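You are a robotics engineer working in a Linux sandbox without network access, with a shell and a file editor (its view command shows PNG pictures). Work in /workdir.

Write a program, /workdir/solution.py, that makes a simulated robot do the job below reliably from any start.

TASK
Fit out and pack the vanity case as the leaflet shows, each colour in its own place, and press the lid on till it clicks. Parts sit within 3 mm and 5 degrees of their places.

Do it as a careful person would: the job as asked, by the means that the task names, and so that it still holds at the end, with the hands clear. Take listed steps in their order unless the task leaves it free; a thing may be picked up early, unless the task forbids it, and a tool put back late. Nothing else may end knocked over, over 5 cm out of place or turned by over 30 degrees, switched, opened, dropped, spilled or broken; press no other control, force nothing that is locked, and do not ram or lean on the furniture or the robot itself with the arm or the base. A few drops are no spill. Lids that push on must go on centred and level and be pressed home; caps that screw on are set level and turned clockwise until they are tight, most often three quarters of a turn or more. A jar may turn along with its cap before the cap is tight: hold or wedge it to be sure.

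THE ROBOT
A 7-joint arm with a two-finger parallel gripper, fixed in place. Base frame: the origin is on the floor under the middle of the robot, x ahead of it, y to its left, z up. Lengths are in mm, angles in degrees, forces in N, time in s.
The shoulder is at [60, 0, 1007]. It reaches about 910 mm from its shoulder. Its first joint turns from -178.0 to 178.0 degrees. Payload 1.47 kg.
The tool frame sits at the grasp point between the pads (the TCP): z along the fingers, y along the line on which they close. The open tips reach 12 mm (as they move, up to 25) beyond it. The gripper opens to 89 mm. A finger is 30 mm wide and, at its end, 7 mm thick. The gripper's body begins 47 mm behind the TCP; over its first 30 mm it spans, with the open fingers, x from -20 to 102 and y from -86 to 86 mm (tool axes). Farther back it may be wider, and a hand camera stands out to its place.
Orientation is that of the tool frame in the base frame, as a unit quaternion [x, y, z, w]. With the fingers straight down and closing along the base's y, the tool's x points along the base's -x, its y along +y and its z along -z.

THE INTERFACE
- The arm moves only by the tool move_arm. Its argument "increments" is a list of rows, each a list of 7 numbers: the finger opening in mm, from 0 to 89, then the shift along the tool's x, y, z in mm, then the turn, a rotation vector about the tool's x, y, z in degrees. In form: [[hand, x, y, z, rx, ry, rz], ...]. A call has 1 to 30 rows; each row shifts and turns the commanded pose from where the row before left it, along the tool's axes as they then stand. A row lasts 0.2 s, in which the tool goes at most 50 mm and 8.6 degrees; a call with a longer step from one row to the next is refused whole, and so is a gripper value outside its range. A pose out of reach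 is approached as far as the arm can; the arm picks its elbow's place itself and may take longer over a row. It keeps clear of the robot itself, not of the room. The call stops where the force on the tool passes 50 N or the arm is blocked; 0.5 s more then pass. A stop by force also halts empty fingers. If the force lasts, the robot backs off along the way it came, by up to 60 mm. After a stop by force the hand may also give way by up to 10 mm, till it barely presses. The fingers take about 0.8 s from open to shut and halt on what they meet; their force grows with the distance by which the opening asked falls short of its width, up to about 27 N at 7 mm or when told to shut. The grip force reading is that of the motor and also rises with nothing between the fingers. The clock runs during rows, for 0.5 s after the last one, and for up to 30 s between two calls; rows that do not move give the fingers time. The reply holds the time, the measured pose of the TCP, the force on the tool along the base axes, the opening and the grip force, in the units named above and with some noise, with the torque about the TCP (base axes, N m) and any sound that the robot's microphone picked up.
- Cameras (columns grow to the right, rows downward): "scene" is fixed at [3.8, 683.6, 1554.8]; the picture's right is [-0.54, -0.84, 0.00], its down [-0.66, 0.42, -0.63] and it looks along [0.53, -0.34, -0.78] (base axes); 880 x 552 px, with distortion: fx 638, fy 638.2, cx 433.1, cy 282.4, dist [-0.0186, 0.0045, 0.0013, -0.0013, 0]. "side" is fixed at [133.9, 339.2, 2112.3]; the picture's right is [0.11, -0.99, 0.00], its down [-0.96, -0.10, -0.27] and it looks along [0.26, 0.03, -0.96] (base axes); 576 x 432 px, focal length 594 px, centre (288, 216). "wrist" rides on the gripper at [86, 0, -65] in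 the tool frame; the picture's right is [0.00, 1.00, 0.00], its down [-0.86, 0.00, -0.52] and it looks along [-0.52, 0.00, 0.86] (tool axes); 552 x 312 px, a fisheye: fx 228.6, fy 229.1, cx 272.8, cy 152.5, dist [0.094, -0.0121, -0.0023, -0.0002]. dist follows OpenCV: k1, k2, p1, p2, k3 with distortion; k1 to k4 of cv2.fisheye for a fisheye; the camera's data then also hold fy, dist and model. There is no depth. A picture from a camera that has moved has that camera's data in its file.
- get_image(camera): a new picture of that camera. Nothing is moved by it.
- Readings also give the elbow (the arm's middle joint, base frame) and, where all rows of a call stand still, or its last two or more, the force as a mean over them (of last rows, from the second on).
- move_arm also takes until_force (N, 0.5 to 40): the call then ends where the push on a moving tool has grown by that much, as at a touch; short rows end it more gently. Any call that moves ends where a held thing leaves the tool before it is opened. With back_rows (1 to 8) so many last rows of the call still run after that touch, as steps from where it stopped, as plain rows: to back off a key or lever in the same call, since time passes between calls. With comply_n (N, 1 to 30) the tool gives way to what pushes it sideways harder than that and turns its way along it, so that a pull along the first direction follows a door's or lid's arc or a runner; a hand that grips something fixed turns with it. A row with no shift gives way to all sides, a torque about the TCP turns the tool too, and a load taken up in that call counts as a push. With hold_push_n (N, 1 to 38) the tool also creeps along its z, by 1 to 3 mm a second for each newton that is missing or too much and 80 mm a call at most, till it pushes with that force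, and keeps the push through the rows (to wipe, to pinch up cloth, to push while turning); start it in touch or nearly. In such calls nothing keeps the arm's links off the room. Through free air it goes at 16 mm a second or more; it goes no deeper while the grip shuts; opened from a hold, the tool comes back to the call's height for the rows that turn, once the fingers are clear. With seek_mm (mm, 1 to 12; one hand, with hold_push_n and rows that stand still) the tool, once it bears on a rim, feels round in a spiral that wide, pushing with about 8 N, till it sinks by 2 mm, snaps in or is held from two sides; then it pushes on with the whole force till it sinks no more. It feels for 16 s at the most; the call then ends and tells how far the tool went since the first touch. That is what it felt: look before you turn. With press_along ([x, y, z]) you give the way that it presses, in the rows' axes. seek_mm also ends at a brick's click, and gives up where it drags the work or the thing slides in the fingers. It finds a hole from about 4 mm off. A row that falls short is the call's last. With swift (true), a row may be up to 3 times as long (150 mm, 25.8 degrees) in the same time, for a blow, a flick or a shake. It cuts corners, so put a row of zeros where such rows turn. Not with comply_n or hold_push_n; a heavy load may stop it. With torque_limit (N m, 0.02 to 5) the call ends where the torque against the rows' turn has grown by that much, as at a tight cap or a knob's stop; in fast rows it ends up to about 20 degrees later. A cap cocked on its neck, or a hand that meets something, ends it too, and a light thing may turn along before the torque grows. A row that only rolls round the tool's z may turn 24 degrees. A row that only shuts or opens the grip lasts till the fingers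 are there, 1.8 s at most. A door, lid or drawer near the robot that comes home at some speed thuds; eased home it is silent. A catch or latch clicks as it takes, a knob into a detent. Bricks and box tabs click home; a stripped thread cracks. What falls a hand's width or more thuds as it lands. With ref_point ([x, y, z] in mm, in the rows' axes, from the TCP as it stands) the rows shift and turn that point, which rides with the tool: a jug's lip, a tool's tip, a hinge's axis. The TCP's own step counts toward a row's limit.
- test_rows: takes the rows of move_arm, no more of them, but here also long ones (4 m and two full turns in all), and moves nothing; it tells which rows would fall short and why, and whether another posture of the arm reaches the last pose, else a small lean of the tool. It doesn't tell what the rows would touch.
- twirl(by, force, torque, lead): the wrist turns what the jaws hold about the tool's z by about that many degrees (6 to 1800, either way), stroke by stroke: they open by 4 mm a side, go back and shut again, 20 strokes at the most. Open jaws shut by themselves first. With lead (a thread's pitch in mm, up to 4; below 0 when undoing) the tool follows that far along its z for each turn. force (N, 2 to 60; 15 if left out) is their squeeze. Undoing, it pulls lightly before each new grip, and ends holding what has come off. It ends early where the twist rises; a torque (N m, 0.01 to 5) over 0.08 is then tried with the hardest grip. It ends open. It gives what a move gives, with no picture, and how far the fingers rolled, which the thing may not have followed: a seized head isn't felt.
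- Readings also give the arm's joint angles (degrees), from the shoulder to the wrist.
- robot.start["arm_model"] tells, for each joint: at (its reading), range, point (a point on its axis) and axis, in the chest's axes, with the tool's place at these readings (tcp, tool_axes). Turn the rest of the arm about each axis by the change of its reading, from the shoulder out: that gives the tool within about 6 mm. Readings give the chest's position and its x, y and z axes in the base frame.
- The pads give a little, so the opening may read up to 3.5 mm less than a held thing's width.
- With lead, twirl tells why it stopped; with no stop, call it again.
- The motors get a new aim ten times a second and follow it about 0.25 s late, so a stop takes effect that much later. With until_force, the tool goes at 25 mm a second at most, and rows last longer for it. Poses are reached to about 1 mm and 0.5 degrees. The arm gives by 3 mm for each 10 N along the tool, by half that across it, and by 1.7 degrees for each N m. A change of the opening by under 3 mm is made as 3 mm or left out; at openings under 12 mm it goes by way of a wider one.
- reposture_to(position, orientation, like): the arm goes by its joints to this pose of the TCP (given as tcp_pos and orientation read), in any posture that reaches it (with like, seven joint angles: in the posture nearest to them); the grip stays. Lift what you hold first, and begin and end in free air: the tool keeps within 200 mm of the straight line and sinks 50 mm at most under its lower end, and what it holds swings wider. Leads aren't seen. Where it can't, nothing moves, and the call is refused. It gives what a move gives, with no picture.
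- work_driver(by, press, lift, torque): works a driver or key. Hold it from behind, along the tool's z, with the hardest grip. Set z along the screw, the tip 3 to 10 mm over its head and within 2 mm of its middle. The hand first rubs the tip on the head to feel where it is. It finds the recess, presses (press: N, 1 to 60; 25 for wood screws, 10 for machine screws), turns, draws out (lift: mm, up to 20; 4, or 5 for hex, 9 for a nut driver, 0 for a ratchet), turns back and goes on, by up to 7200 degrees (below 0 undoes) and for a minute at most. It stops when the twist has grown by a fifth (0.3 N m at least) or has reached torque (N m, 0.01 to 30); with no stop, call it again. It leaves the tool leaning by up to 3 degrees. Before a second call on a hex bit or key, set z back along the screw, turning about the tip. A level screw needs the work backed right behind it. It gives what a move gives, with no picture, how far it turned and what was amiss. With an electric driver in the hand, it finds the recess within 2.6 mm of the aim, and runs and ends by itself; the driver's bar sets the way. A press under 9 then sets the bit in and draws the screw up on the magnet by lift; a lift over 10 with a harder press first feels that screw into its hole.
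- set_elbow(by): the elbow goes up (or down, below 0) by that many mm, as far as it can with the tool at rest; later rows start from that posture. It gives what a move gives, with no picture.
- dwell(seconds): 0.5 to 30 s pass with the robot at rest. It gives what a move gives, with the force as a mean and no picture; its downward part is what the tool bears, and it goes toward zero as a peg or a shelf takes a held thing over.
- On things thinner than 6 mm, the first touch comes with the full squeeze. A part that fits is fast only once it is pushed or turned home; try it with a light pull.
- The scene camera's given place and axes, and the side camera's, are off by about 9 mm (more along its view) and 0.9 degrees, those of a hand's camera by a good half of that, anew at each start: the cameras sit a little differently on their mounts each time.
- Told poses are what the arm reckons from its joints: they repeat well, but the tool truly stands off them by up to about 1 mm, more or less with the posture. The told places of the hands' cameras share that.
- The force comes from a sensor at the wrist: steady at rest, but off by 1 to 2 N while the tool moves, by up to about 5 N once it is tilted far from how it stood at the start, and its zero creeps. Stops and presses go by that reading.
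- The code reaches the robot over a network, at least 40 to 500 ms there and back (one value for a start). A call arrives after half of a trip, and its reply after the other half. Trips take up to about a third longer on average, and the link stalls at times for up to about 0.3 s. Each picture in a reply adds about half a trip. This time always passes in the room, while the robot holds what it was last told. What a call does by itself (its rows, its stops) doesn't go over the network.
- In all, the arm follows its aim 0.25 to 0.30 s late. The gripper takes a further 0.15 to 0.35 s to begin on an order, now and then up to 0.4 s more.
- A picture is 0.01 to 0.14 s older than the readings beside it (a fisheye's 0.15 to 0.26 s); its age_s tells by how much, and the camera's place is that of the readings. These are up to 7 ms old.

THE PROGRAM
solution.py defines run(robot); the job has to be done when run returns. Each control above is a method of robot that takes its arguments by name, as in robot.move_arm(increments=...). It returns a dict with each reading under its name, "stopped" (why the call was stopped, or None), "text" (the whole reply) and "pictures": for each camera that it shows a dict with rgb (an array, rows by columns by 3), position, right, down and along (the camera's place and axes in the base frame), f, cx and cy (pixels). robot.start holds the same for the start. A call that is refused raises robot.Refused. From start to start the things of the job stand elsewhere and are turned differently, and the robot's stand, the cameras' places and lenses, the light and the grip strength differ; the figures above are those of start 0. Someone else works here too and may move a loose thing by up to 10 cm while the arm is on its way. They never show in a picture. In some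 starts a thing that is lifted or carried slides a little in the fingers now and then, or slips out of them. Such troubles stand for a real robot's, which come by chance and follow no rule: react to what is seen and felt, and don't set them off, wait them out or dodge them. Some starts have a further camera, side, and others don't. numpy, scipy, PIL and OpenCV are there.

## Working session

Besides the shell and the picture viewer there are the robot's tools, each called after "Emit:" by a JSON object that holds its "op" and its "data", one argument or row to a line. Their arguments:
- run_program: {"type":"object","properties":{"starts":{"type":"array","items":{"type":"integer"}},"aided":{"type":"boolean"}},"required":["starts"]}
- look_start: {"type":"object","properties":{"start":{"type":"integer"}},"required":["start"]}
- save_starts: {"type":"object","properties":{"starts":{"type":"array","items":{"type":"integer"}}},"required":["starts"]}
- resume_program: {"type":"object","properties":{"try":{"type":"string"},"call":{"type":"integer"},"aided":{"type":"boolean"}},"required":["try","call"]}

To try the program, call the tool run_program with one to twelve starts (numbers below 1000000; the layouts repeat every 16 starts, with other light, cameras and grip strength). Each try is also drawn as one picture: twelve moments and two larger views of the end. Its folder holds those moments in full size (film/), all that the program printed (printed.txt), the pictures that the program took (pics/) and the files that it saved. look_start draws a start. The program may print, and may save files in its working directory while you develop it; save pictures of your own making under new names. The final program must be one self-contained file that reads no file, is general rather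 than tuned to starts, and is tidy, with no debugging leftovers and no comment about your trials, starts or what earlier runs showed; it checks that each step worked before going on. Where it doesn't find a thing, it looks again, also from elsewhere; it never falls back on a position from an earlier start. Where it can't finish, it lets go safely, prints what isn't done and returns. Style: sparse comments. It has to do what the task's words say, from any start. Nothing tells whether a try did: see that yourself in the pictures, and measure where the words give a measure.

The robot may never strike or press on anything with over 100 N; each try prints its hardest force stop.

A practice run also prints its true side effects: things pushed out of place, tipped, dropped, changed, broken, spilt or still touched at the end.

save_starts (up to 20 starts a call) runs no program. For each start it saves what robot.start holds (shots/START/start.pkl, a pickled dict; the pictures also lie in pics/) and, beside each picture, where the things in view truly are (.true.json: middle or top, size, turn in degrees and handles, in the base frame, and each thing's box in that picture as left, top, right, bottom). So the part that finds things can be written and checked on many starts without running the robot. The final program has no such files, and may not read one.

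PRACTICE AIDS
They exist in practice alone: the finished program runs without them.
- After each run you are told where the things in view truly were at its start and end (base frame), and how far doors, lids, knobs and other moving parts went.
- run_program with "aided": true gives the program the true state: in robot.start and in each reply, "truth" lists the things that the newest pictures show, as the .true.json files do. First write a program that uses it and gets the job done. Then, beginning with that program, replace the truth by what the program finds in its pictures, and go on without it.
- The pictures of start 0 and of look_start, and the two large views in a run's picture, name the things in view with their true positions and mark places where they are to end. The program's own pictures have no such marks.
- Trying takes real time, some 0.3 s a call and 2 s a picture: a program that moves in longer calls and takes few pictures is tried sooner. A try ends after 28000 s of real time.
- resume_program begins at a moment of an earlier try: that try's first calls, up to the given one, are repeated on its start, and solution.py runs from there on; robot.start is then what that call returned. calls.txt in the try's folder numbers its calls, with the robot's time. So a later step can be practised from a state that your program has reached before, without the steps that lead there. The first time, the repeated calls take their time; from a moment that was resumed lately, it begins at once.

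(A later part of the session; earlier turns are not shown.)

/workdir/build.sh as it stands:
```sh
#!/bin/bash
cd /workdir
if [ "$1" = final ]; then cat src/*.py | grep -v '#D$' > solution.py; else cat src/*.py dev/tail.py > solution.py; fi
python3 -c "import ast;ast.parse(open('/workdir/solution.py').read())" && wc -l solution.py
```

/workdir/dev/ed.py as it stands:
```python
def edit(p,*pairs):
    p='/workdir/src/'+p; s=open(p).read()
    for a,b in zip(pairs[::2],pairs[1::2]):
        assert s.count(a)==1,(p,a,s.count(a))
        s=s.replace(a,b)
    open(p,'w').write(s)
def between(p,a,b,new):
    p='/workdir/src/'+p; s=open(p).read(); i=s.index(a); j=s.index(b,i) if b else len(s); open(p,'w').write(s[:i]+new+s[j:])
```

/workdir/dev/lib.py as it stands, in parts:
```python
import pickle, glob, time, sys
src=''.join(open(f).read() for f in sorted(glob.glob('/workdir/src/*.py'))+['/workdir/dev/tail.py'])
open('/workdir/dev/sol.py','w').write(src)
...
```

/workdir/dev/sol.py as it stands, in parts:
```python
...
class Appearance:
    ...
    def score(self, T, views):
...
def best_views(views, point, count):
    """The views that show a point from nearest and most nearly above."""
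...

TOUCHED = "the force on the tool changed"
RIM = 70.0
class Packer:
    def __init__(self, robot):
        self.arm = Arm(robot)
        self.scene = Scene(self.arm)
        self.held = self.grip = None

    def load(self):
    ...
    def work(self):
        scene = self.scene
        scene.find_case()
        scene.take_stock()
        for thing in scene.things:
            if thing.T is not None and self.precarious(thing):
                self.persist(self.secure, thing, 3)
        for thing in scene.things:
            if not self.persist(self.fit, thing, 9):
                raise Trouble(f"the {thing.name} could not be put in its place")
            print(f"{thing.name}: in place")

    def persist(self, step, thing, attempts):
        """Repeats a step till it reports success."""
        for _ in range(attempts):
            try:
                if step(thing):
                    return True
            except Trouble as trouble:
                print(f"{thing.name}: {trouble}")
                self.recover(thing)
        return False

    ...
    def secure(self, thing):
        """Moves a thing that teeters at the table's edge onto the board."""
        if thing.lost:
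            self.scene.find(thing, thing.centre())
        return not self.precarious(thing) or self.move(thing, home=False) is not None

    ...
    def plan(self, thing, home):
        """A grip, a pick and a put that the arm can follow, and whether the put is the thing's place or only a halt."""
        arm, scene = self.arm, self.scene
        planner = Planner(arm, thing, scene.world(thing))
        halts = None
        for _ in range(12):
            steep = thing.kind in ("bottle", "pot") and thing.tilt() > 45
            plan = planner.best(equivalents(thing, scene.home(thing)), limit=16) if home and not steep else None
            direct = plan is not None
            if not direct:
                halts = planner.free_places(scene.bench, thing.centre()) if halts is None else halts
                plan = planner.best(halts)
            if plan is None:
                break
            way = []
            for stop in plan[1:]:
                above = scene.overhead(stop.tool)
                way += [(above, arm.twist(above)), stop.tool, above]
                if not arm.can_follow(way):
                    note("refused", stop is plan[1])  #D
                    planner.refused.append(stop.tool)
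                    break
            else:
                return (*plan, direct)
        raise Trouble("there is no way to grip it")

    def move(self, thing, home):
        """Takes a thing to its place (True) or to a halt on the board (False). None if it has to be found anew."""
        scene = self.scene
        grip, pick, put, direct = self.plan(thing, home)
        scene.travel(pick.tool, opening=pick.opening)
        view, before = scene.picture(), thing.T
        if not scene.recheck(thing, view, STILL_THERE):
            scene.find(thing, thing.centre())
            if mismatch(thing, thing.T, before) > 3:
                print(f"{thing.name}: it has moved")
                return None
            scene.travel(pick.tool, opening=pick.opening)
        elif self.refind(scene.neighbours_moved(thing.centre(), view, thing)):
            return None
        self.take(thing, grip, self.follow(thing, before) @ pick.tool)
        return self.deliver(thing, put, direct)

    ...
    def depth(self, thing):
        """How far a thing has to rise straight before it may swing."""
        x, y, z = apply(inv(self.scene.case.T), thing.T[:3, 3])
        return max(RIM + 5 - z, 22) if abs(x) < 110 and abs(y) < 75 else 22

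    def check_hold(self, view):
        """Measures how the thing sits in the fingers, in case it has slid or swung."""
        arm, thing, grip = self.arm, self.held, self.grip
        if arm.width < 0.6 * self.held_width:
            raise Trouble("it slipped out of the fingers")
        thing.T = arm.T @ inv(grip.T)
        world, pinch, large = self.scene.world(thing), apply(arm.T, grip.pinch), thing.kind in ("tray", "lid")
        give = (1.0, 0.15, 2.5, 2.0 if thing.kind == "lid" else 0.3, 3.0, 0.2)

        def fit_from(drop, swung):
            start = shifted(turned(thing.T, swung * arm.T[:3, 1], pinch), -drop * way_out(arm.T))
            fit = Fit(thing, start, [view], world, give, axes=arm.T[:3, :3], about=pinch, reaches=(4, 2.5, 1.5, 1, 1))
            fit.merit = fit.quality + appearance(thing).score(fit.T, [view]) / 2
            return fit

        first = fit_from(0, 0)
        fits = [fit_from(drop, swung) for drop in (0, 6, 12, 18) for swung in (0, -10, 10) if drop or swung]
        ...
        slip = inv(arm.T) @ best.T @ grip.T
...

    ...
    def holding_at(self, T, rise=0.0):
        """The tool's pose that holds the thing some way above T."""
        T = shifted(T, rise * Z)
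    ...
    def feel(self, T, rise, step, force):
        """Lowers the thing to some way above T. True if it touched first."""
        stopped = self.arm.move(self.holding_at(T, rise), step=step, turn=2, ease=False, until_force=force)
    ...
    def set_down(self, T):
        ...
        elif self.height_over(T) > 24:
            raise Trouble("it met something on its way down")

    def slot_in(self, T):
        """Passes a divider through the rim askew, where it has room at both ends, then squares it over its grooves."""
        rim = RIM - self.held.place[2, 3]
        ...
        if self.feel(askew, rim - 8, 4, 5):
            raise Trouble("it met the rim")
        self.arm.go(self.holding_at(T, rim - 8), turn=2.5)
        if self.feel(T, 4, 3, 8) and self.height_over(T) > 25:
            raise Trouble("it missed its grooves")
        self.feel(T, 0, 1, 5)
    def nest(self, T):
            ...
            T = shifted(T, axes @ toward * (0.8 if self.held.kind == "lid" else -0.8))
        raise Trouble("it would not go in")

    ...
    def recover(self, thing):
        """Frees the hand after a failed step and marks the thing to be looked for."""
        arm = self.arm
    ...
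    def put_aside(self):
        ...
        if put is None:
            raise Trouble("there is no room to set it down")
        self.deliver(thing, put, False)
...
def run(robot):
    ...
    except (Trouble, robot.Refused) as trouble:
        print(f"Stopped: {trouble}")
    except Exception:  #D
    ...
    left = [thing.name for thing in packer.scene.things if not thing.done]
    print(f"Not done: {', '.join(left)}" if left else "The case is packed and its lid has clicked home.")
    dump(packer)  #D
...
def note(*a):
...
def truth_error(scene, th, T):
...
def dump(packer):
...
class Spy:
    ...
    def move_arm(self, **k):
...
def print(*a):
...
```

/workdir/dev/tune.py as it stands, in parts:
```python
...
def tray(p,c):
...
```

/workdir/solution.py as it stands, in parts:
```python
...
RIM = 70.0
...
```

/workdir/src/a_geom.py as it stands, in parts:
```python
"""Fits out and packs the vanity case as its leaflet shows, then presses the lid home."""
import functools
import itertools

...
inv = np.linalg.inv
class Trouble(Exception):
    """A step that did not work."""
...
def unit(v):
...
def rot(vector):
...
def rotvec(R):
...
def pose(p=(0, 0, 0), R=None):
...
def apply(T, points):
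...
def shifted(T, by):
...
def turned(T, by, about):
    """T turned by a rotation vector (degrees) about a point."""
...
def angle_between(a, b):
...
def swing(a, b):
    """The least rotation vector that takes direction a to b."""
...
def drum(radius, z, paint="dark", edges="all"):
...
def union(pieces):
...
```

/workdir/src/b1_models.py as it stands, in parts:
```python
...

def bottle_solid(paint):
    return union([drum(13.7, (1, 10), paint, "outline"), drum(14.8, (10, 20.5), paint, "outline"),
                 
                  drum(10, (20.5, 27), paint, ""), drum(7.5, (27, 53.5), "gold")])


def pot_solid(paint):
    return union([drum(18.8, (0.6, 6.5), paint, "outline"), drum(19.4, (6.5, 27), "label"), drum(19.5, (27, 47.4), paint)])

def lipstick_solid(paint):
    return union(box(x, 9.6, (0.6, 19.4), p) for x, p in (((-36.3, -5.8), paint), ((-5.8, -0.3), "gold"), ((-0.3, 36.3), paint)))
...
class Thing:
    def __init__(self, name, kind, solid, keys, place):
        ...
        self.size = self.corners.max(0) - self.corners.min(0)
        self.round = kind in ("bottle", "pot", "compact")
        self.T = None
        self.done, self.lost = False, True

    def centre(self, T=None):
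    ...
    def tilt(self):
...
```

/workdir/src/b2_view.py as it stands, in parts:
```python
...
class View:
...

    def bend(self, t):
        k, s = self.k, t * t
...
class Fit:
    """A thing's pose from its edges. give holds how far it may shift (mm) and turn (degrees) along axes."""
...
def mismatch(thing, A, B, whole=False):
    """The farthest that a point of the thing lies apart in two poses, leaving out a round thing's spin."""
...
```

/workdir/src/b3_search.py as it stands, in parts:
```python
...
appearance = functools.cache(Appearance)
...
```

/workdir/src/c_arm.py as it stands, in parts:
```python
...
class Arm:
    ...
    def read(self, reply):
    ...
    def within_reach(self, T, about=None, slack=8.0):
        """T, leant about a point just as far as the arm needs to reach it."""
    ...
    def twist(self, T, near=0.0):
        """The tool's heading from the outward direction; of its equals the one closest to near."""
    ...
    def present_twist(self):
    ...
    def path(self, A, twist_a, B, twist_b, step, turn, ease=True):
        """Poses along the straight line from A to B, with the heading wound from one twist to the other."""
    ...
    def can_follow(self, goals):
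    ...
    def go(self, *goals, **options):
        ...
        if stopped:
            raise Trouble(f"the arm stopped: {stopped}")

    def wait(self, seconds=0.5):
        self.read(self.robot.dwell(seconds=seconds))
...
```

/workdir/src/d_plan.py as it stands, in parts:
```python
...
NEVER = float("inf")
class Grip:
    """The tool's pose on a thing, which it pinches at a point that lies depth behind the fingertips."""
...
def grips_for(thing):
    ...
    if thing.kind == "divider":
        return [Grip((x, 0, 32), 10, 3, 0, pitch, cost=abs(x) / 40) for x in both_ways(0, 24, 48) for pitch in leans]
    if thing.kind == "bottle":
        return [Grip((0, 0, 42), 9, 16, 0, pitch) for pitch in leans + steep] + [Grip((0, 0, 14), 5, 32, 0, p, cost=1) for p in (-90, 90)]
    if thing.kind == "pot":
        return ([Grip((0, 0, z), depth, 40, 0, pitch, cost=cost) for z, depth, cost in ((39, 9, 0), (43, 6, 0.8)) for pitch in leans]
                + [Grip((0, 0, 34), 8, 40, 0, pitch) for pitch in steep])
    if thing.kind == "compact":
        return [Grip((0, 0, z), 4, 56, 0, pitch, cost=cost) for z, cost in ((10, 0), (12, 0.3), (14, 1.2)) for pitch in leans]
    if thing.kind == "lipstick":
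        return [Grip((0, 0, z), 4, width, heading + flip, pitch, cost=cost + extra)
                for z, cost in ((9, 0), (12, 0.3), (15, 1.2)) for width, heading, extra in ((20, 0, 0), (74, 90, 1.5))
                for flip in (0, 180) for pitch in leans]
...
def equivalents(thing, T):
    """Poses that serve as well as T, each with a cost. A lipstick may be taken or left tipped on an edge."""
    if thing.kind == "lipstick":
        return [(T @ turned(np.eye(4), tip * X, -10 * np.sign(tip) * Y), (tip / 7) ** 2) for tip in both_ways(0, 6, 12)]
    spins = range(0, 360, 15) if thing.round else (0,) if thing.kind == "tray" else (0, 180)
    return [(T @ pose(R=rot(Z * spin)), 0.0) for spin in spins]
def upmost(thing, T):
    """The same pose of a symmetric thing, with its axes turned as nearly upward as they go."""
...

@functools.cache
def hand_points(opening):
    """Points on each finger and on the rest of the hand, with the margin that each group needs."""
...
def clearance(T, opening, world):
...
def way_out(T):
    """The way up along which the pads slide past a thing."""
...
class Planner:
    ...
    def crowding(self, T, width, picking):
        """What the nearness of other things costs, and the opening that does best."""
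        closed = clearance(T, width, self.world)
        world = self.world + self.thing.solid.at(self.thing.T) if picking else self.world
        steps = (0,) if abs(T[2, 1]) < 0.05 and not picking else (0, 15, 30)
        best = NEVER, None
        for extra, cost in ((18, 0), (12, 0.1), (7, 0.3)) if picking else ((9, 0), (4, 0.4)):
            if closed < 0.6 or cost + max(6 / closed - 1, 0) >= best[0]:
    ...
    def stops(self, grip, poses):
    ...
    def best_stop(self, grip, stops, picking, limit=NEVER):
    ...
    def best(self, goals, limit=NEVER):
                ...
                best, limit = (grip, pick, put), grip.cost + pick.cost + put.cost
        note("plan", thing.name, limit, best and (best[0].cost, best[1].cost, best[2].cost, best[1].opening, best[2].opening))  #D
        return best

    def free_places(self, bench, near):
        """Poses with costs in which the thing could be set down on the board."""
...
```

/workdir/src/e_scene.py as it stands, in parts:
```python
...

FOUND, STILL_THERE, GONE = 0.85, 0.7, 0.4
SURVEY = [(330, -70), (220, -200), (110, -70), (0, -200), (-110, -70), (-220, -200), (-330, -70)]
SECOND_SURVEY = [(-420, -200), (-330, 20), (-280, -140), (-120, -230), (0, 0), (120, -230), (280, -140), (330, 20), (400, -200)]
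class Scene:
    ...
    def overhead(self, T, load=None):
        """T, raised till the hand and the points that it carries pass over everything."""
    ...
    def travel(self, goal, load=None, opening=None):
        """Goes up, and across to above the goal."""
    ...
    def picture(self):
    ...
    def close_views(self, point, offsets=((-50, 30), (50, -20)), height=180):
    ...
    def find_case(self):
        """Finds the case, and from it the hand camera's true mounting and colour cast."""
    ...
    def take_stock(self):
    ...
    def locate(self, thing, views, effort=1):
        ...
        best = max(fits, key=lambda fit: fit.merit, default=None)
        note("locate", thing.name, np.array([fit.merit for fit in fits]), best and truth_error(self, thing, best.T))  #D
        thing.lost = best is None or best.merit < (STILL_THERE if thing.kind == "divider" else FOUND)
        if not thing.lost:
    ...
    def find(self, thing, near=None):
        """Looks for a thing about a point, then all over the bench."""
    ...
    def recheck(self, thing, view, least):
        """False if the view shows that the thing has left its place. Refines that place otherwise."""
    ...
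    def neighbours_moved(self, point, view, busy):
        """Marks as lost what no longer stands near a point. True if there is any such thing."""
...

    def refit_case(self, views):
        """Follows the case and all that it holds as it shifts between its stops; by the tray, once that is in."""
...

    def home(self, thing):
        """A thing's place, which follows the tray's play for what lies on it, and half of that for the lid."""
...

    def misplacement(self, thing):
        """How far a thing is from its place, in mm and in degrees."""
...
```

```bash
cd /workdir/dev && export OMP_NUM_THREADS=1 && python3 - <<'E'
from ed import *
between('b1_models.py','def bottle_solid','def pot_solid','''def bottle_solid(paint):
    return union([drum(13.6, (1, 12), paint, "outline"), drum(14.8, (12, 20.5), paint, "outline"),
                  drum(10, (20.5, 27), paint, ""), drum(7.5, (27, 53.5), "gold")])


''')
edit('b1_models.py','''        self.round = kind in ("bottle", "pot", "compact")
''','''        self.round = kind in ("bottle", "pot", "compact")
        self.snug = kind in ("divider", "tray", "compact", "lid")
''')
edit('b2_view.py','''    def bend(self, t):''','''    def move(self, motion):
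        self.T = motion @ self.T
        self.eye = self.T[:3, 3]

    def bend(self, t):''')
edit('d_plan.py','''        return [Grip((x, 0, 32), 10, 3, 0, pitch, cost=abs(x) / 40) for x in both_ways(0, 24, 48) for pitch in leans]
''','''        return [Grip((x, 0, z), 12, 3, 0, pitch, cost=cost + abs(x) / 40)
                for z, cost in ((28, 0), (35, 1)) for x in both_ways(0, 22, 44) for pitch in leans]
''','''        return ([Grip((0, 0, z), depth, 40, 0, pitch, cost=cost) for z, depth, cost in ((39, 9, 0), (43, 6, 0.8)) for pitch in leans]
''','''        return ([Grip((0, 0, z), depth, 40, 0, pitch, cost=cost)
                 for z, depth, cost in ((33, 9, 0), (39, 9, 0.4), (43, 6, 1.5), (45, 3, 5)) for pitch in leans]
''','''                for z, cost in ((9, 0), (12, 0.3), (15, 1.2)) for width''','''                for z, cost in ((8, 0), (12, 0.3), (15, 1.0), (17, 2.5)) for width''',
'''        return [(T @ turned(np.eye(4), tip * X, -10 * np.sign(tip) * Y), (tip / 7) ** 2) for tip in both_ways(0, 6, 12)]
''','''        return [(T @ turned(pose(abs(tip) / 6.5 * Z), tip * X, 14 * Z), (tip / 4.5) ** 2) for tip in both_ways(0, 6, 12)]
''','''((18, 0), (12, 0.1), (7, 0.3)) if picking''','''((18, 0), (12, 0.1), (7, 0.3), (4, 3)) if picking''',
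'''    def free_places(self''','''    def best_nudge(self, goal):
        """The like for a move so short that the hand keeps its hold and its heading."""
        best, limit = None, NEVER
        source = upmost(self.thing, self.thing.T)
        motion = motion_between(self.thing, source, goal)
        for grip in grips_for(self.thing):
            pick = self.best_stop(grip, self.stops(grip, equivalents(self.thing, source)), True, limit - grip.cost)
            put = pick and self.best_stop(grip, self.stops(grip, [(motion @ pick.T, 0)]), False)
            if put:
                best, limit = (grip, pick, put), grip.cost + pick.cost
        note("nudge", limit)  #D
        return best

    def free_places(self''','''@functools.cache
def hand_points''','''def motion_between(thing, A, B):
    """The motion that takes a thing from one pose to another, without a round thing's spin."""
    if not thing.round:
        return B @ inv(A)
    return shifted(turned(np.eye(4), swing(A[:3, 2], B[:3, 2]), thing.centre(A)), thing.centre(B) - thing.centre(A))


@functools.cache
def hand_points''','''        note("plan", thing.name, limit, best and (best[0].cost, best[1].cost, best[2].cost, best[1].opening, best[2].opening))  #D
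''','''        note("plan", limit, best and (best[0].cost, best[1].cost, best[2].cost, best[1].opening, best[2].opening))  #D
''')
between('e_scene.py','    def refit_case','    def home(self','''    def refit_case(self, views, play=2.0):
        """Follows the case and all that it holds, by the tray once that is in, and lines the views up with it."""
        guide = self.tray if self.tray.done else self.case
        world = self.world(guide)
        fits = [Fit(guide, guide.T, [view], world, give=(play, play, 1, 0.08, 0.08, play / 3)) for view in views]
        good = [(view, fit) for view, fit in zip(views, fits) if fit.quality > 0.5 and fit.count > 30]
        if good:
            local = [inv(guide.T) @ fit.T for _, fit in good]
            T = guide.T @ pose(np.mean([A[:3, 3] for A in local], 0) * [1, 1, 0], rot(np.mean([rotvec(A) for A in local], 0) * Z))
        else:
            fit = Fit(guide, guide.T, views, world, reaches=(12, 10, 8, 6, 4, 2.5, 1.5, 1, 1))
            T = fit.T if fit.quality > 0.6 and fit.count > 120 else guide.T
            note("case loose", fit.quality, fit.count)  #D
        motion = T @ inv(guide.T)
        for thing in [self.case, *(thing for thing in self.things if thing.done)]:
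            thing.T = motion @ thing.T
        for view, fit in good:
            view.move(T @ inv(fit.T))
        note("case", min(f.quality for f in fits), min(f.count for f in fits), (inv(self.bench) @ self.case.T)[:3, 3], rotvec(inv(self.bench) @ self.case.T)[2])  #D

''')
between('e_scene.py','    def misplacement',None,'''    def nearest_home(self, thing):
        """Of the poses that count as a thing's place, the one that it is closest to."""
        return min((T for T, cost in equivalents(thing, self.home(thing)) if not cost),
                   key=lambda T: mismatch(thing, T, upmost(thing, thing.T), whole=True))

    def misplacement(self, thing):
        """How far a thing is from its place, in mm and in degrees."""
        T, place = upmost(thing, thing.T), self.nearest_home(thing)
        angle = angle_between(T[:3, 2], place[:3, 2]) if thing.round else np.linalg.norm(rotvec(T @ inv(place)))
        return np.linalg.norm(thing.centre(T) - thing.centre(place)), angle

    def fit_at_home(self, thing, views):
        """The fit of a thing that rests in or near its place."""
        world, start = self.world(thing), self.nearest_home(thing)
        give = {"divider": (1, 3, 3, 0.1, 2, 2), "tray": (3, 3, 3, 1.5, 1.5, 2), "lid": (3, 3, 3, 1.5, 1.5, 2),
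                "compact": (3, 3, 2, 3, 3, 1)}.get(thing.kind, (5, 5, 0.2, 0.1, 0.1, 5))
        steps = [(0, 0, 0)] + ([] if thing.snug else [(4, 0, 0), (-4, 0, 0), (0, 4, 0), (0, -4, 0)])
        first, *others = (Fit(thing, start @ pose(step), views, world, give, axes=start[:3, :3]) for step in steps)
        return max([first] + [fit for fit in others if fit.quality > first.quality + 0.05], key=lambda fit: fit.quality)

    def inspect(self, thing):
        """Measures where a thing that was just put into the case has come to lie."""
        views = self.close_views(thing.centre())
        self.refit_case(views)
        fit = self.fit_at_home(thing, views)
        looks = appearance(thing).score(fit.T, views)
        thing.T, thing.lost = fit.T, fit.quality + looks / 2 < SEATED
        note("inspect", thing.name, fit.quality, fit.quality + looks / 2, fit.count,  #D
             (inv(self.home(thing)) @ fit.T)[:3, 3], np.array(self.misplacement(thing)), truth_error(self, thing, fit.T))  #D

    def audit(self, things):
        """Looks once more at things that are about to be covered, and marks any that has left its place."""
        views = self.close_views(apply(self.case.T, (0, 0, RIM)), ((-60, 25), (0, -30), (60, 25)), 150)
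        self.refit_case(views)
        for thing in things:
            fit = self.fit_at_home(thing, best_views(views, thing.centre(), 2))
            merit = fit.quality + appearance(thing).score(fit.T, best_views(views, thing.centre(), 2)) / 2
            note("audit", thing.name, merit, mismatch(thing, fit.T, thing.T), (inv(self.home(thing)) @ fit.T)[:3, 3])  #D
            if merit < SEATED or mismatch(thing, fit.T, thing.T) > 2.5:
                thing.done = False
                self.inspect(thing)
''')
edit('e_scene.py','FOUND, STILL_THERE, GONE = 0.85, 0.7, 0.4\n','FOUND, STILL_THERE, SEATED, GONE = 0.85, 0.7, 0.6, 0.4\nRIM = 70.0\n',
'''        note("locate", thing.name, np.array([fit.merit for fit in fits]), best and truth_error(self, thing, best.T))  #D
''','''        note("locate", thing.name, np.array([fit.merit for fit in fits[:3]]), best and truth_error(self, thing, best.T))  #D
''')
edit('c_arm.py','''    def wait(self, seconds=0.5):''','''    def seek(self, force, width):
        """Bears down and feels round for a way in."""
        self.read(self.robot.move_arm(increments=[[self.opening] + [0.0] * 6] * 5, hold_push_n=force, seek_mm=width,
                                      press_along=[float(x) for x in -self.T[2, :3]]))
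        note("seek", self.reply["text"].split("\\n")[:3], self.force)  #D
        self.wait()
        self.aim = self.T

    def wait(self, seconds=0.5):''')
edit('a_geom.py','import functools\n','import collections\nimport functools\n')
E
cat > ../src/f_pack.py <<'E'


# ---------------------------------------------------------------- the job

TOUCHED = "the force on the tool changed"
ATTEMPTS = 10


class Packer:
    def __init__(self, robot):
        self.arm = Arm(robot)
        self.scene = Scene(self.arm)
        self.held = self.grip = None
        self.clicked = False
        self.placings = collections.Counter()

    def work(self):
        scene = self.scene
        scene.find_case()
        scene.take_stock()
        for thing in scene.things:
            for _ in range(3):
                if thing.T is not None and self.precarious(thing):
                    self.attempt(self.secure, thing)
        attempts, audited = collections.Counter(), set()
        while thing := next((thing for thing in scene.things if not thing.done), None):
            if thing.kind in ("tray", "lid") and thing not in audited:
                audited.add(thing)
                self.attempt(self.audit_under, thing)
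                continue
            attempts[thing] += 1
            if attempts[thing] > ATTEMPTS:
                raise Trouble(f"the {thing.name} could not be put in its place")
            self.attempt(self.fit, thing)

    def attempt(self, step, thing):
        try:
            step(thing)
        except (Trouble, self.arm.robot.Refused) as trouble:
            print(f"{thing.name}: {trouble}")
            self.recover(thing)

    def audit_under(self, cover):
        things = self.scene.things
        self.scene.audit(things[0 if cover.kind == "tray" else things.index(self.scene.tray) + 1:things.index(cover)])

    def precarious(self, thing):
        return thing.kind in ("lipstick", "compact") and angle_between(upmost(thing, thing.T)[:3, 2], Z) > 10 \
            and apply(inv(self.scene.bench), thing.centre())[1] < -210

    def secure(self, thing):
        """Moves a thing that teeters at the table's edge onto the board."""
        if thing.lost:
            self.scene.find(thing, thing.centre())
        if self.precarious(thing):
            self.move(thing, home=False)

    def fit(self, thing):
        scene = self.scene
        if thing.lost:
            scene.find(thing, None if thing.T is None else thing.centre())
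            if self.near_home(thing):
                scene.inspect(thing)
                thing.lost = False
        if not self.in_place(thing) and self.move(thing, home=True):
            self.placings[thing] += 1
            scene.inspect(thing)
        thing.done = self.in_place(thing)
        if thing.done:
            print(f"{thing.name}: in place")

    def in_place(self, thing):
        """The demands ease toward the task's limits as attempts go by."""
        distance, angle = self.scene.misplacement(thing)
        allowed = min(1.7 + 0.3 * self.placings[thing], 2.7) + 0.7 * thing.snug
        return not thing.lost and distance < allowed and angle < 3.5 and (thing.kind != "lid" or self.clicked)

    def near_home(self, thing):
        x, y, z = (thing.centre() - thing.centre(self.scene.home(thing))) @ self.scene.case.T[:3, :3]
        sideways, turn = (3, 6) if thing.snug else (11, 20)
        return np.hypot(x, y) < sideways and z < 12 and self.scene.misplacement(thing)[1] < turn

    def plan(self, thing, home):
        """A grip, a pick and a put that the arm can follow, and whether the put is the thing's place or only a halt."""
        arm, scene = self.arm, self.scene
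        planner = Planner(arm, thing, scene.world(thing))
        halts = None
        for _ in range(12):
            plan = None
            if home and self.near_home(thing):
                plan = planner.best_nudge(scene.nearest_home(thing))
            elif home and not (thing.round and thing.tilt() > 45):
                plan = planner.best(equivalents(thing, scene.home(thing)), limit=16)
            direct = plan is not None
            if not direct:
                halts = planner.free_places(scene.bench, thing.centre()) if halts is None else halts
                plan = planner.best(halts)
            if plan is None:
                break
            way = []
            for stop in plan[1:]:
                above = scene.overhead(stop.tool)
                way += [(above, arm.twist(above)), stop.tool, above]
                if not arm.can_follow(way):
                    note("refused", stop is plan[1])  #D
                    planner.refused.append(stop.tool)
                    break
            else:
                return (*plan, direct)
        self.placings[thing] += 1
        raise Trouble("there is no way to grip it")

    def move(self, thing, home):
        """Takes a thing to its place or to a halt on the board. True if it was put in its place."""
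        scene = self.scene
        grip, pick, put, direct = self.plan(thing, home)
        nudge, before = direct and self.near_home(thing), thing.T
        scene.travel(pick.tool, opening=pick.opening)
        if not nudge and not self.confirm(thing, pick):
            return False
        self.take(thing, grip, motion_between(thing, before, thing.T) @ pick.tool)
        if nudge:
            self.lift(0 if thing.snug else 2)
        else:
            self.lift(self.depth(thing))
            self.carry(put, direct)
        self.put_down(put, direct)
        return direct

    def confirm(self, thing, pick):
        """Looks from above the pick. False if the thing or its neighbours have moved, so that the plan is void."""
        scene, before = self.scene, thing.T
        view = scene.picture()
        if scene.recheck(thing, view, STILL_THERE):
            return not [other for other in scene.neighbours_moved(thing.centre(), view, thing) if self.has_moved(other)]
        scene.find(thing, thing.centre())
        if mismatch(thing, thing.T, before) > 3:
            print(f"{thing.name}: it has moved")
            return False
        scene.travel(pick.tool, opening=pick.opening)
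        return True

    def has_moved(self, thing):
        before = thing.T
        try:
            self.scene.find(thing, thing.centre())
        except Trouble:
            return False
        note("refound", thing.name, mismatch(thing, before, thing.T))  #D
        return True

    def take(self, thing, grip, tool):
        arm = self.arm
        near = arm.within_reach(shifted(tool, 30 * way_out(tool)), slack=3)
        arm.go(arm.within_reach(shifted(near, 12 * Z), slack=3), step=20, turn=4)
        arm.go(near, tool, step=5, turn=2, ease=False, until_force=6)
        miss, opening = inv(tool) @ arm.T, arm.opening
        arm.grip(0)
        note("take", thing.name, arm.width, miss[:3, 3], arm.force)  #D
        grip.T = grip.T @ pose(miss[:3, 3] * [1, 0, 1], rot(rotvec(miss) * Y))
        self.held, self.grip, self.held_width = thing, grip, arm.width
        if not max(grip.width - 4, 1.2) < arm.width < grip.width + 3 or not self.check_take():
            self.held = None
            arm.grip(opening)
            raise Trouble("the fingers did not close on it as planned")

    def fit_in_hand(self, view, motions, give, axes):
        """Fits the held thing from several starts. The first one counts unless another does clearly better."""
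        thing, world = self.held, self.scene.world(self.held)
        pinch, expected = apply(self.arm.T, self.grip.pinch), self.arm.T @ inv(self.grip.T)
        fits = []
        for shift, turn in motions:
            fit = Fit(thing, shifted(turned(expected, turn, pinch), shift), [view], world, give, axes, about=pinch)
            fit.merit = fit.quality + appearance(thing).score(fit.T, [view]) / 2
            fit.slip = apply(fit.T @ inv(expected), pinch) - pinch, rotvec(fit.T @ inv(expected))
            fits.append(fit)
        best = max([fits[0]] + [fit for fit in fits if fit.merit > fits[0].merit + 0.15], key=lambda fit: fit.merit)
        note("in hand", fits[0].merit, best.merit, best.quality, best.count, best.slip[0] @ axes, best.slip[1] @ axes, self.arm.width,  #D
             truth_error(self.scene, thing, best.T))  #D
        return best

    def check_take(self):
        """Measures where the fingers have closed on the thing. False if it was moved at the last moment."""
        if self.held.kind == "divider":
            return True
        closing, up = self.arm.T[:3, 1], way_out(self.arm.T)
        across = np.cross(closing, up)
        fit = self.fit_in_hand(self.scene.picture(), [(step * across, 0 * Z) for step in (0, -7, 7, -14, 14, -22, 22)],
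                               (0.8, 0.1, 0.3, 0.1, 0.3, 0.1), np.column_stack([across, closing, up]))
        if fit.merit < GONE or np.linalg.norm(fit.slip[0]) > 5:
            return False
        if fit.quality > 0.35:
            self.grip.T = inv(fit.T) @ self.arm.T
        return True

    def check_hold(self, view):
        """Measures how the thing sits in the fingers, in case it has slid or swung on the way."""
        arm, thing = self.arm, self.held
        if arm.width < 0.6 * self.held_width:
            raise Trouble("it slipped out of the fingers")
        if thing.kind != "divider":
            motions = [(-drop * way_out(arm.T), swung * arm.T[:3, 1]) for drop in (0, 6, 12, 18) for swung in (0, -10, 10)]
            fit = self.fit_in_hand(view, motions, (1.0, 0.15, 2.5, 2.0 if thing.kind == "lid" else 0.3, 3.0, 0.2), arm.T[:3, :3])
            shift, swung = np.linalg.norm(fit.slip, axis=1)
            if fit.quality > 0.35 and (thing.kind in ("tray", "lid") or shift > 2.5 or swung > 4):
                self.grip.T = inv(fit.T) @ arm.T

    def depth(self, thing):
        """How far a thing has to rise straight before it may swing."""
        x, y, z = apply(inv(self.scene.case.T), thing.T[:3, 3])
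        return max(RIM + 5 - z, 22) if abs(x) < 110 and abs(y) < 75 else 22

    def lift(self, height):
        if height:
            self.arm.go(self.holding_at(self.arm.aim @ inv(self.grip.T), height), step=6, turn=2)

    def carry(self, put, home):
        """Brings the held thing over the put, with a look at it and at the case on the way."""
        scene, thing = self.scene, self.held
        goal = inv(scene.case.T) @ put.T
        aside = -50 * scene.case.T[:3, 1] * (home and thing.kind in ("tray", "lid"))
        scene.travel(shifted(put.tool, aside), (thing, apply(inv(self.grip.T), thing.corners)))
        view = scene.picture()
        self.check_hold(view)
        thing.T = self.arm.T @ inv(self.grip.T)
        if home:
            scene.refit_case([view], play=0.5)
            put.T = scene.case.T @ goal
        scene.travel(put.T @ self.grip.T, (thing, apply(inv(self.grip.T), thing.corners)))
        self.idle = self.arm.force, self.arm.moment

    def put_down(self, put, home):
        arm, thing = self.arm, self.held
        if not home:
            self.set_down(put.T)
        elif thing.kind == "divider":
            self.slot_in(put.T)
        elif thing.kind == "lid":
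            self.press_home(self.nest(put.T))
        elif thing.snug:
            self.nest(put.T)
        else:
            self.set_down(put.T)
        high = self.height_over(put.T) > 3
        arm.grip(put.opening)
        if high and thing.kind == "divider" and not home:
            self.feel(put.T, 0, 2, 4)
            arm.grip(0)
            arm.grip(put.opening)
        self.held, thing.T = None, put.T
        self.back_off()

    def back_off(self):
        arm = self.arm
        arm.move(arm.within_reach(shifted(arm.aim, 32 * way_out(arm.T)), slack=2), step=8, turn=2)

    def holding_at(self, T, rise=0.0):
        """The tool's pose that holds the thing some way above T."""
        T = shifted(T, rise * self.scene.case.T[:3, 2])
        return self.arm.within_reach(T @ self.grip.T, about=T[:3, 3], slack=2)

    def height_over(self, T):
        return (self.arm.T @ inv(self.grip.T))[2, 3] - T[2, 3]

    def feel(self, T, rise, step, force):
        """Lowers the thing to some way above T. True if it touched first."""
        stopped = self.arm.move(self.holding_at(T, rise), step=step, turn=2, ease=False, until_force=force)
        note("feel", rise, bool(stopped), self.height_over(T), self.arm.force @ self.scene.bench[:3, :3], self.arm.moment @ self.scene.bench[:3, :3])  #D
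        if stopped and TOUCHED not in stopped:
            raise Trouble(f"the arm stopped: {stopped}")
        return bool(stopped)

    def eased(self, T):
        """T, shifted so that the held thing bears less on what it touches sideways."""
        push = (self.arm.force - self.idle[0]) * [1, 1, 0]
        return shifted(T, unit(push) * min(0.2 * np.linalg.norm(push), 2) * (np.linalg.norm(push) > 1.8))

    def set_down(self, T):
        self.held.T = T
        self.arm.go(self.holding_at(T, min(self.depth(self.held) + 10, self.height_over(T))), step=15, turn=4)
        if self.height_over(T) < 6 or not self.feel(T, 4, 4, 4):
            self.feel(T, -1, 0.8, 3)
        elif self.height_over(T) > 30:
            raise Trouble("it met something on its way down")

    def slot_in(self, T):
        """Passes a divider through the rim askew, where it has room at both ends, then squares it over its grooves."""
        arm, rim = self.arm, RIM - self.held.place[2, 3]
        askew = -16 * np.sign(arm.present_twist()) * Z
        if self.height_over(T) > rim:
            self.sound_ends(T, rim)
            arm.go(self.holding_at(turned(T, askew, T[:3, 3]), rim + 8), turn=4)
            if self.feel(turned(T, askew, T[:3, 3]), rim - 8, 3, 5):
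                raise Trouble("it met the rim")
            arm.go(self.holding_at(T, rim - 8), turn=2.5)
        for _ in range(4):
            T = self.eased(T)
            if self.height_over(T) < 6 or not self.feel(T, 4, 3, 8):
                self.feel(self.eased(T), -0.5, 1, 5)
                return
        if self.height_over(T) > 25:
            T = self.eased(T)
            arm.go(self.holding_at(T, rim - 8), step=3)
            arm.go(self.holding_at(turned(T, askew, T[:3, 3]), rim - 8), turn=2.5)
            raise Trouble("it missed its grooves")

    def sound_ends(self, T, rim):
        """The camera sees a held divider edge on, so each end is brought close over the rim to feel if it hangs low."""
        for end in (-1, 1):
            over = shifted(T, 10 * end * T[:3, 0])
            self.arm.go(self.holding_at(over, rim + 25), step=15)
            if self.feel(over, rim + 3, 2.5, 3) or np.linalg.norm(self.arm.moment - self.idle[1]) > 0.2:
                raise Trouble("it has slid in the fingers")

    def nest(self, T):
        """Lowers a thing into or over a close fit, feeling round for the way in where it lands on an edge."""
        arm = self.arm
        for x, y in ((0, 0), (0, 1.2), (0, -1.2), (1.2, 0), (-1.2, 0)):
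            aim = shifted(T, self.scene.case.T[:3, :3] @ (x, y, 0))
            arm.go(self.holding_at(aim, min(14, self.height_over(T) + 6 * bool(x or y))), step=10, turn=3)
            for _ in range(2):
                if not self.feel(aim, -1, 1, 5) or self.height_over(T) < 3:
                    return aim
                aim = self.eased(aim)
            arm.seek(8, 3)
            note("sought", self.height_over(T), (inv(T) @ arm.T @ inv(self.grip.T))[:3, 3])  #D
            if self.height_over(T) < 3:
                return shifted(T, ((arm.T @ inv(self.grip.T))[:3, 3] - T[:3, 3]) * [1, 1, 0])
        raise Trouble("it would not go in")

    def press_home(self, T):
        arm = self.arm
        for depth in (3, 6, 9, 12):
            T = self.eased(T)
            arm.go(self.holding_at(T, -depth), step=1.5, ease=False)
            arm.wait()
            note("press", depth, self.height_over(T), arm.force, arm.heard)  #D
            self.clicked = "snap" in arm.heard
            if self.clicked or arm.force[2] > 30:
                break
        arm.go(self.holding_at(T, 0), step=2)

    def recover(self, thing):
        """Frees the hand after a failed step and marks the thing to be looked for."""
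        arm = self.arm
        arm.wait()
        thing.lost = True
        if self.held and arm.width > 0.6 * self.held_width:
            try:
                self.put_aside()
                return
            except Trouble as trouble:
                print(f"{thing.name}: {trouble}")
        if self.held:
            thing.T = arm.T @ inv(self.grip.T)
            self.held = None
            arm.grip(max(arm.width + 8, 14))
        self.back_off()

    def put_aside(self):
        arm, scene, thing, grip = self.arm, self.scene, self.held, self.grip
        thing.T = arm.T @ inv(grip.T)
        self.lift(self.depth(thing))
        planner = Planner(arm, thing, scene.world(thing))
        put = planner.best_stop(grip, planner.stops(grip, planner.free_places(scene.bench, thing.centre())), False)
        if put is None:
            raise Trouble("there is no room to set it down")
        self.carry(put, False)
        self.put_down(put, False)

    def withdraw(self):
        arm = self.arm
        above = self.scene.overhead(arm.T)
        arm.move(above, step=20)
        arm.move(arm.within_reach(shifted(above, 60 * Z - 80 * unit((above[:3, 3] - arm.shoulder) * [1, 1, 0]))))


def run(robot):
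    packer = Packer(robot)
    try:
        packer.work()
    except (Trouble, robot.Refused) as trouble:
        print(f"Stopped: {trouble}")
    except Exception:  #D
        import traceback; print(traceback.format_exc())  #D
    packer.withdraw()
    left = [thing.name for thing in packer.scene.things if not thing.done]
    print(f"Not done: {', '.join(left)}" if left else "The case is packed and its lid has clicked home.")
    dump(packer)  #D
E
python3 - <<'E'
import sys; sys.path.insert(0,'/workdir/dev')
from ed import *
edit('f_pack.py','''        miss, opening = inv(tool) @ arm.T, arm.opening
''','''        miss, opening = inv(tool) @ arm.T, arm.opening
        self.idle = arm.force, arm.moment
''','''        self.held = self.grip = None
        self.clicked''','''        self.held = self.grip = self.held_width = self.idle = None
        self.clicked''')
E
cat p1.py
```

```text
from lib import *
import json
def layout(i):
    st=pickle.load(open(f'/workdir/shots/{i}/start.pkl','rb'))
    tr={ (t['name'],tuple(t['centre'])):t for f in glob.glob(f'/workdir/shots/{i}/pics/*.true.json') for t in (lambda j: j if isinstance(j,list) else j['things'])(json.load(open(f)))}
    tr=list(tr.values()); ld=[t for t in tr if 'long div' in t['name']][0]
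    return st,tr,pose([ld['centre'][0], ld['centre'][1], 758], rot(Z*ld['yaw'])) @ pose([0,120,0])
class R:
    Refused=KeyError
    def test_rows(self,**k): return dict(text='every row is in reach')
if __name__=='__main__':
  for k in map(int,sys.argv[1].split(',')):
    log,V,case=prepared(RUNS[k]); V=V[:10]; st,tr,C=layout(int(RUNS[k][9:])%16)
    r=R(); r.start=st; P=Packer(r); S=P.scene; S.case.T=S.bench=case.T; S.first_views=V; S.survey=lambda *a:[]; S.fixtures=bench_solid().at(case.T)
    S.error=pickle.load(open(f'/workdir/runs/{RUNS[k]}/cal.pkl','rb'))[0]
    S.take_stock(); print(RUNS[k],[t.name for t in S.things if t.lost],[t.name for t in S.things if P.precarious(t)])
    for th in S.things:
        for n in range(3):
            t=time.time()
            try: g,a,b,direct=P.plan(th,True)
            except Trouble as e: print('  ',th.name,e); break
            d=lambda s:f'cost {s.cost:.1f} open {s.opening} lean {angle_between(s.tool[:3,2],-Z):.0f} tw {P.arm.twist(s.tool):.0f} sl {P.arm.slack(s.tool):.0f}'
            if len(sys.argv)>2 or a.cost+b.cost+g.cost>4.5 or not direct: print('  ',th.name[:12],g.width,g.cost,'|',d(a),'|',d(b),'' if direct else apply(inv(C),b.T[:3,3]).round(),f'{time.time()-t:.1f}s')
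            th.T=b.T if not direct else S.case.T@th.place
            if direct: break
        th.T=S.case.T@th.place
```

```bash
cd /workdir/dev && export OMP_NUM_THREADS=1 && python3 - <<'E'
from ed import *
edit('f_pack.py','''        elif thing.kind == "lid":
            self.press_home(self.nest(put.T))
''','''        elif thing.kind == "lid":
            arm.heard = ""
            self.press_home(self.nest(put.T))
''','''        self.held, thing.T = None, put.T
        self.back_off()
''','''        self.held, thing.T = None, put.T
        self.back_off()
        self.clicked |= home and thing.kind == "lid" and "snap" in arm.heard
''','''            self.clicked = "snap" in arm.heard
            if self.clicked or arm.force[2] > 30:''','''            if "snap" in arm.heard or arm.force[2] > 30:''',
'''        return not thing.lost and distance < allowed and angle < 3.5 and (thing.kind != "lid" or self.clicked)
''','''        if thing.kind == "lid":
            return self.clicked and distance < 8
        return not thing.lost and distance < allowed and angle < 3.5
''')
E
python3 p1.py 0,4 v 2>&1 | cut -c1-150
```

```text
009_start16 [] []
   long divider 3 1.0 | cost 1.7 open 21 lean 0 tw -80 sl 128 | cost 1.4 open 14 lean 0 tw -81 sl 11  1.1s
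   left short d 3 0.55 | cost 0.1 open 21 lean 0 tw -89 sl 178 | cost 0.2 open 14 lean 0 tw 6 sl 38  0.1s
   right short  3 0.55 | cost 0.0 open 21 lean 1 tw -73 sl 151 | cost 0.2 open 14 lean 0 tw 12 sl 27  0.1s
   red bottle 16 0.0 | cost 0.2 open 34 lean 11 tw -68 sl 203 | cost 0.2 open 25 lean 12 tw 33 sl 28  0.2s
   purple bottl 16 0.0 | cost 0.2 open 34 lean 11 tw -71 sl 112 | cost 0.2 open 25 lean 12 tw -22 sl 26  0.1s
   teal bottle 16 0.0 | cost 0.2 open 34 lean 11 tw -76 sl 101 | cost 0.7 open 25 lean 12 tw -1 sl 17  0.1s
   green pot 40 0.4 | cost 0.0 open 58 lean 1 tw -25 sl 224 | cost 2.6 open 44 lean 0 tw -42 sl 52  0.9s
   blue pot 40 0.4 | cost 2.6 open 58 lean 41 tw -76 sl 170 | cost 2.6 open 44 lean 0 tw -36 sl 45  1.0s
   yellow pot 40 0.4 | cost 0.0 open 58 lean 2 tw -75 sl 230 | cost 2.6 open 44 lean 0 tw -30 sl 30  0.7s
   tray 8 0.0 | cost 0.2 open 26 lean 12 tw -11 sl 36 | cost 0.2 open 17 lean 12 tw 9 sl 60  0.1s
   silver lipst 20 2.5 | cost 2.6 open 27 lean 7 tw -72 sl 189 | cost 2.8 open 24 lean 6 tw -85 sl 52  3.0s
   orange lipst 20 1.0 | cost 0.0 open 38 lean 0 tw -15 sl 61 | cost 1.6 open 29 lean 0 tw -85 sl 11  0.3s
   black lipsti 74 4.0 | cost 0.3 open 89 lean 14 tw 30 sl 172 | cost 3.4 open 78 lean 12 tw 4 sl 22  0.3s
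   compact 56 1.2 | cost 0.0 open 74 lean 5 tw -33 sl 58 | cost 2.1 open 65 lean 6 tw -2 sl 24  0.8s
   lid 12 0.0 | cost 1.2 open 30 lean 28 tw -61 sl 25 | cost 1.2 open 21 lean 28 tw -79 sl 115  0.1s
009_start21 [] ['black lipstick']
   long divider 3 1.0 | cost 0.9 open 21 lean 1 tw -68 sl 313 | cost 0.0 open 14 lean 0 tw -73 sl 194  0.3s
   left short d 3 0.55 | cost 0.1 open 21 lean 1 tw -74 sl 367 | cost 0.2 open 14 lean 0 tw 13 sl 182  0.2s
   right short  3 0.55 | cost 0.0 open 21 lean 1 tw -58 sl 313 | cost 0.2 open 14 lean 0 tw 22 sl 203  0.1s
   red bottle 16 0.0 | cost 0.0 open 34 lean 2 tw 49 sl 412 | cost 0.0 open 25 lean 0 tw -36 sl 175  0.2s
   purple bottl 16 0.0 | cost 0.0 open 34 lean 1 tw -28 sl 405 | cost 0.0 open 25 lean 0 tw -29 sl 159  0.2s
   teal bottle 16 0.0 | cost 0.0 open 34 lean 1 tw -31 sl 309 | cost 0.0 open 25 lean 0 tw -22 sl 136  0.2s
   green pot 40 0.4 | cost 0.0 open 58 lean 2 tw -15 sl 402 | cost 2.6 open 44 lean 0 tw 56 sl 243  1.1s
   blue pot 40 0.4 | cost 0.0 open 58 lean 2 tw -80 sl 338 | cost 2.6 open 44 lean 0 tw -26 sl 226  1.2s
   yellow pot 40 0.4 | cost 0.0 open 58 lean 5 tw 15 sl 384 | cost 2.6 open 44 lean 0 tw 71 sl 199  1.0s
   tray 8 0.0 | cost 0.0 open 26 lean 0 tw -10 sl 187 | cost 0.0 open 17 lean 0 tw 17 sl 185  0.0s
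   silver lipst 20 2.5 | cost 0.0 open 38 lean 2 tw 81 sl 215 | cost 2.7 open 24 lean 0 tw -77 sl 240  0.9s
   orange lipst 20 1.0 | cost 5.2 open 24 lean 2 tw -46 sl 174 | cost 0.3 open 29 lean 0 tw -78 sl 198  3.2s
   black lipsti 20 2.5 | cost 0.7 open 38 lean 21 tw 66 sl 355 | cost 2.8 open 24 lean 6 tw -79 sl 149  1.0s
   compact 56 1.2 | cost 0.0 open 74 lean 2 tw -74 sl 167 | cost 0.7 open 65 lean 0 tw -67 sl 168  1.3s
   lid 12 0.0 | cost 0.1 open 30 lean 6 tw -40 sl 36 | cost 0.1 open 21 lean 6 tw -73 sl 182  0.1s
```

```bash
cd /workdir/dev && export OMP_NUM_THREADS=1 && python3 - <<'E'
from ed import *
edit('d_plan.py','''        closed = clearance(T, width, self.world)
''','''        if not picking and self.thing.kind in ("lipstick", "compact"):
            T = shifted(T, 4.5 * Z)  # The fingers may come to rest on the tray a moment before the thing does.
        closed = clearance(T, width, self.world)
''','((8, 0), (12, 0.3), (15, 1.0), (17, 2.5))','((8, 0), (12, 0.3), (15, 2), (17.5, 4))','((10, 0), (12, 0.3), (14, 1.2))','((10, 0), (12, 1), (14.5, 2.5))')
E
python3 p1.py 0,4 v 2>&1 | grep -E "start|lipst|compact" | cut -c1-150; cd .. && ./build.sh
```

```text
009_start16 [] []
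   silver lipst 20 4 | cost 2.0 open 27 lean 2 tw -72 sl 199 | cost 0.7 open 29 lean 0 tw -85 sl 55  3.4s
   orange lipst 20 0.3 | cost 0.0 open 38 lean 0 tw -15 sl 61 | cost 1.3 open 29 lean 0 tw -85 sl 12  0.2s
   black lipsti 74 3.5 | cost 0.3 open 89 lean 14 tw 30 sl 172 | cost 1.7 open 78 lean 12 tw 4 sl 23  0.3s
   compact 56 1 | cost 0.1 open 74 lean 5 tw -33 sl 58 | cost 0.5 open 65 lean 6 tw -17 sl 23  0.5s
009_start21 [] ['black lipstick']
   silver lipst 20 0.3 | cost 0.0 open 38 lean 2 tw 81 sl 215 | cost 2.7 open 24 lean 0 tw -77 sl 241  0.7s
   orange lipst 20 0.3 | cost 5.2 open 24 lean 2 tw -46 sl 175 | cost 0.0 open 29 lean 0 tw -78 sl 199  2.2s
   black lipsti 20 0.3 | cost 0.7 open 38 lean 21 tw 66 sl 354 | cost 2.8 open 24 lean 6 tw -79 sl 150  0.6s
   compact 56 0 | cost 0.2 open 74 lean 2 tw 16 sl 167 | cost 0.5 open 65 lean 0 tw -67 sl 168  0.5s
1820 solution.py
```

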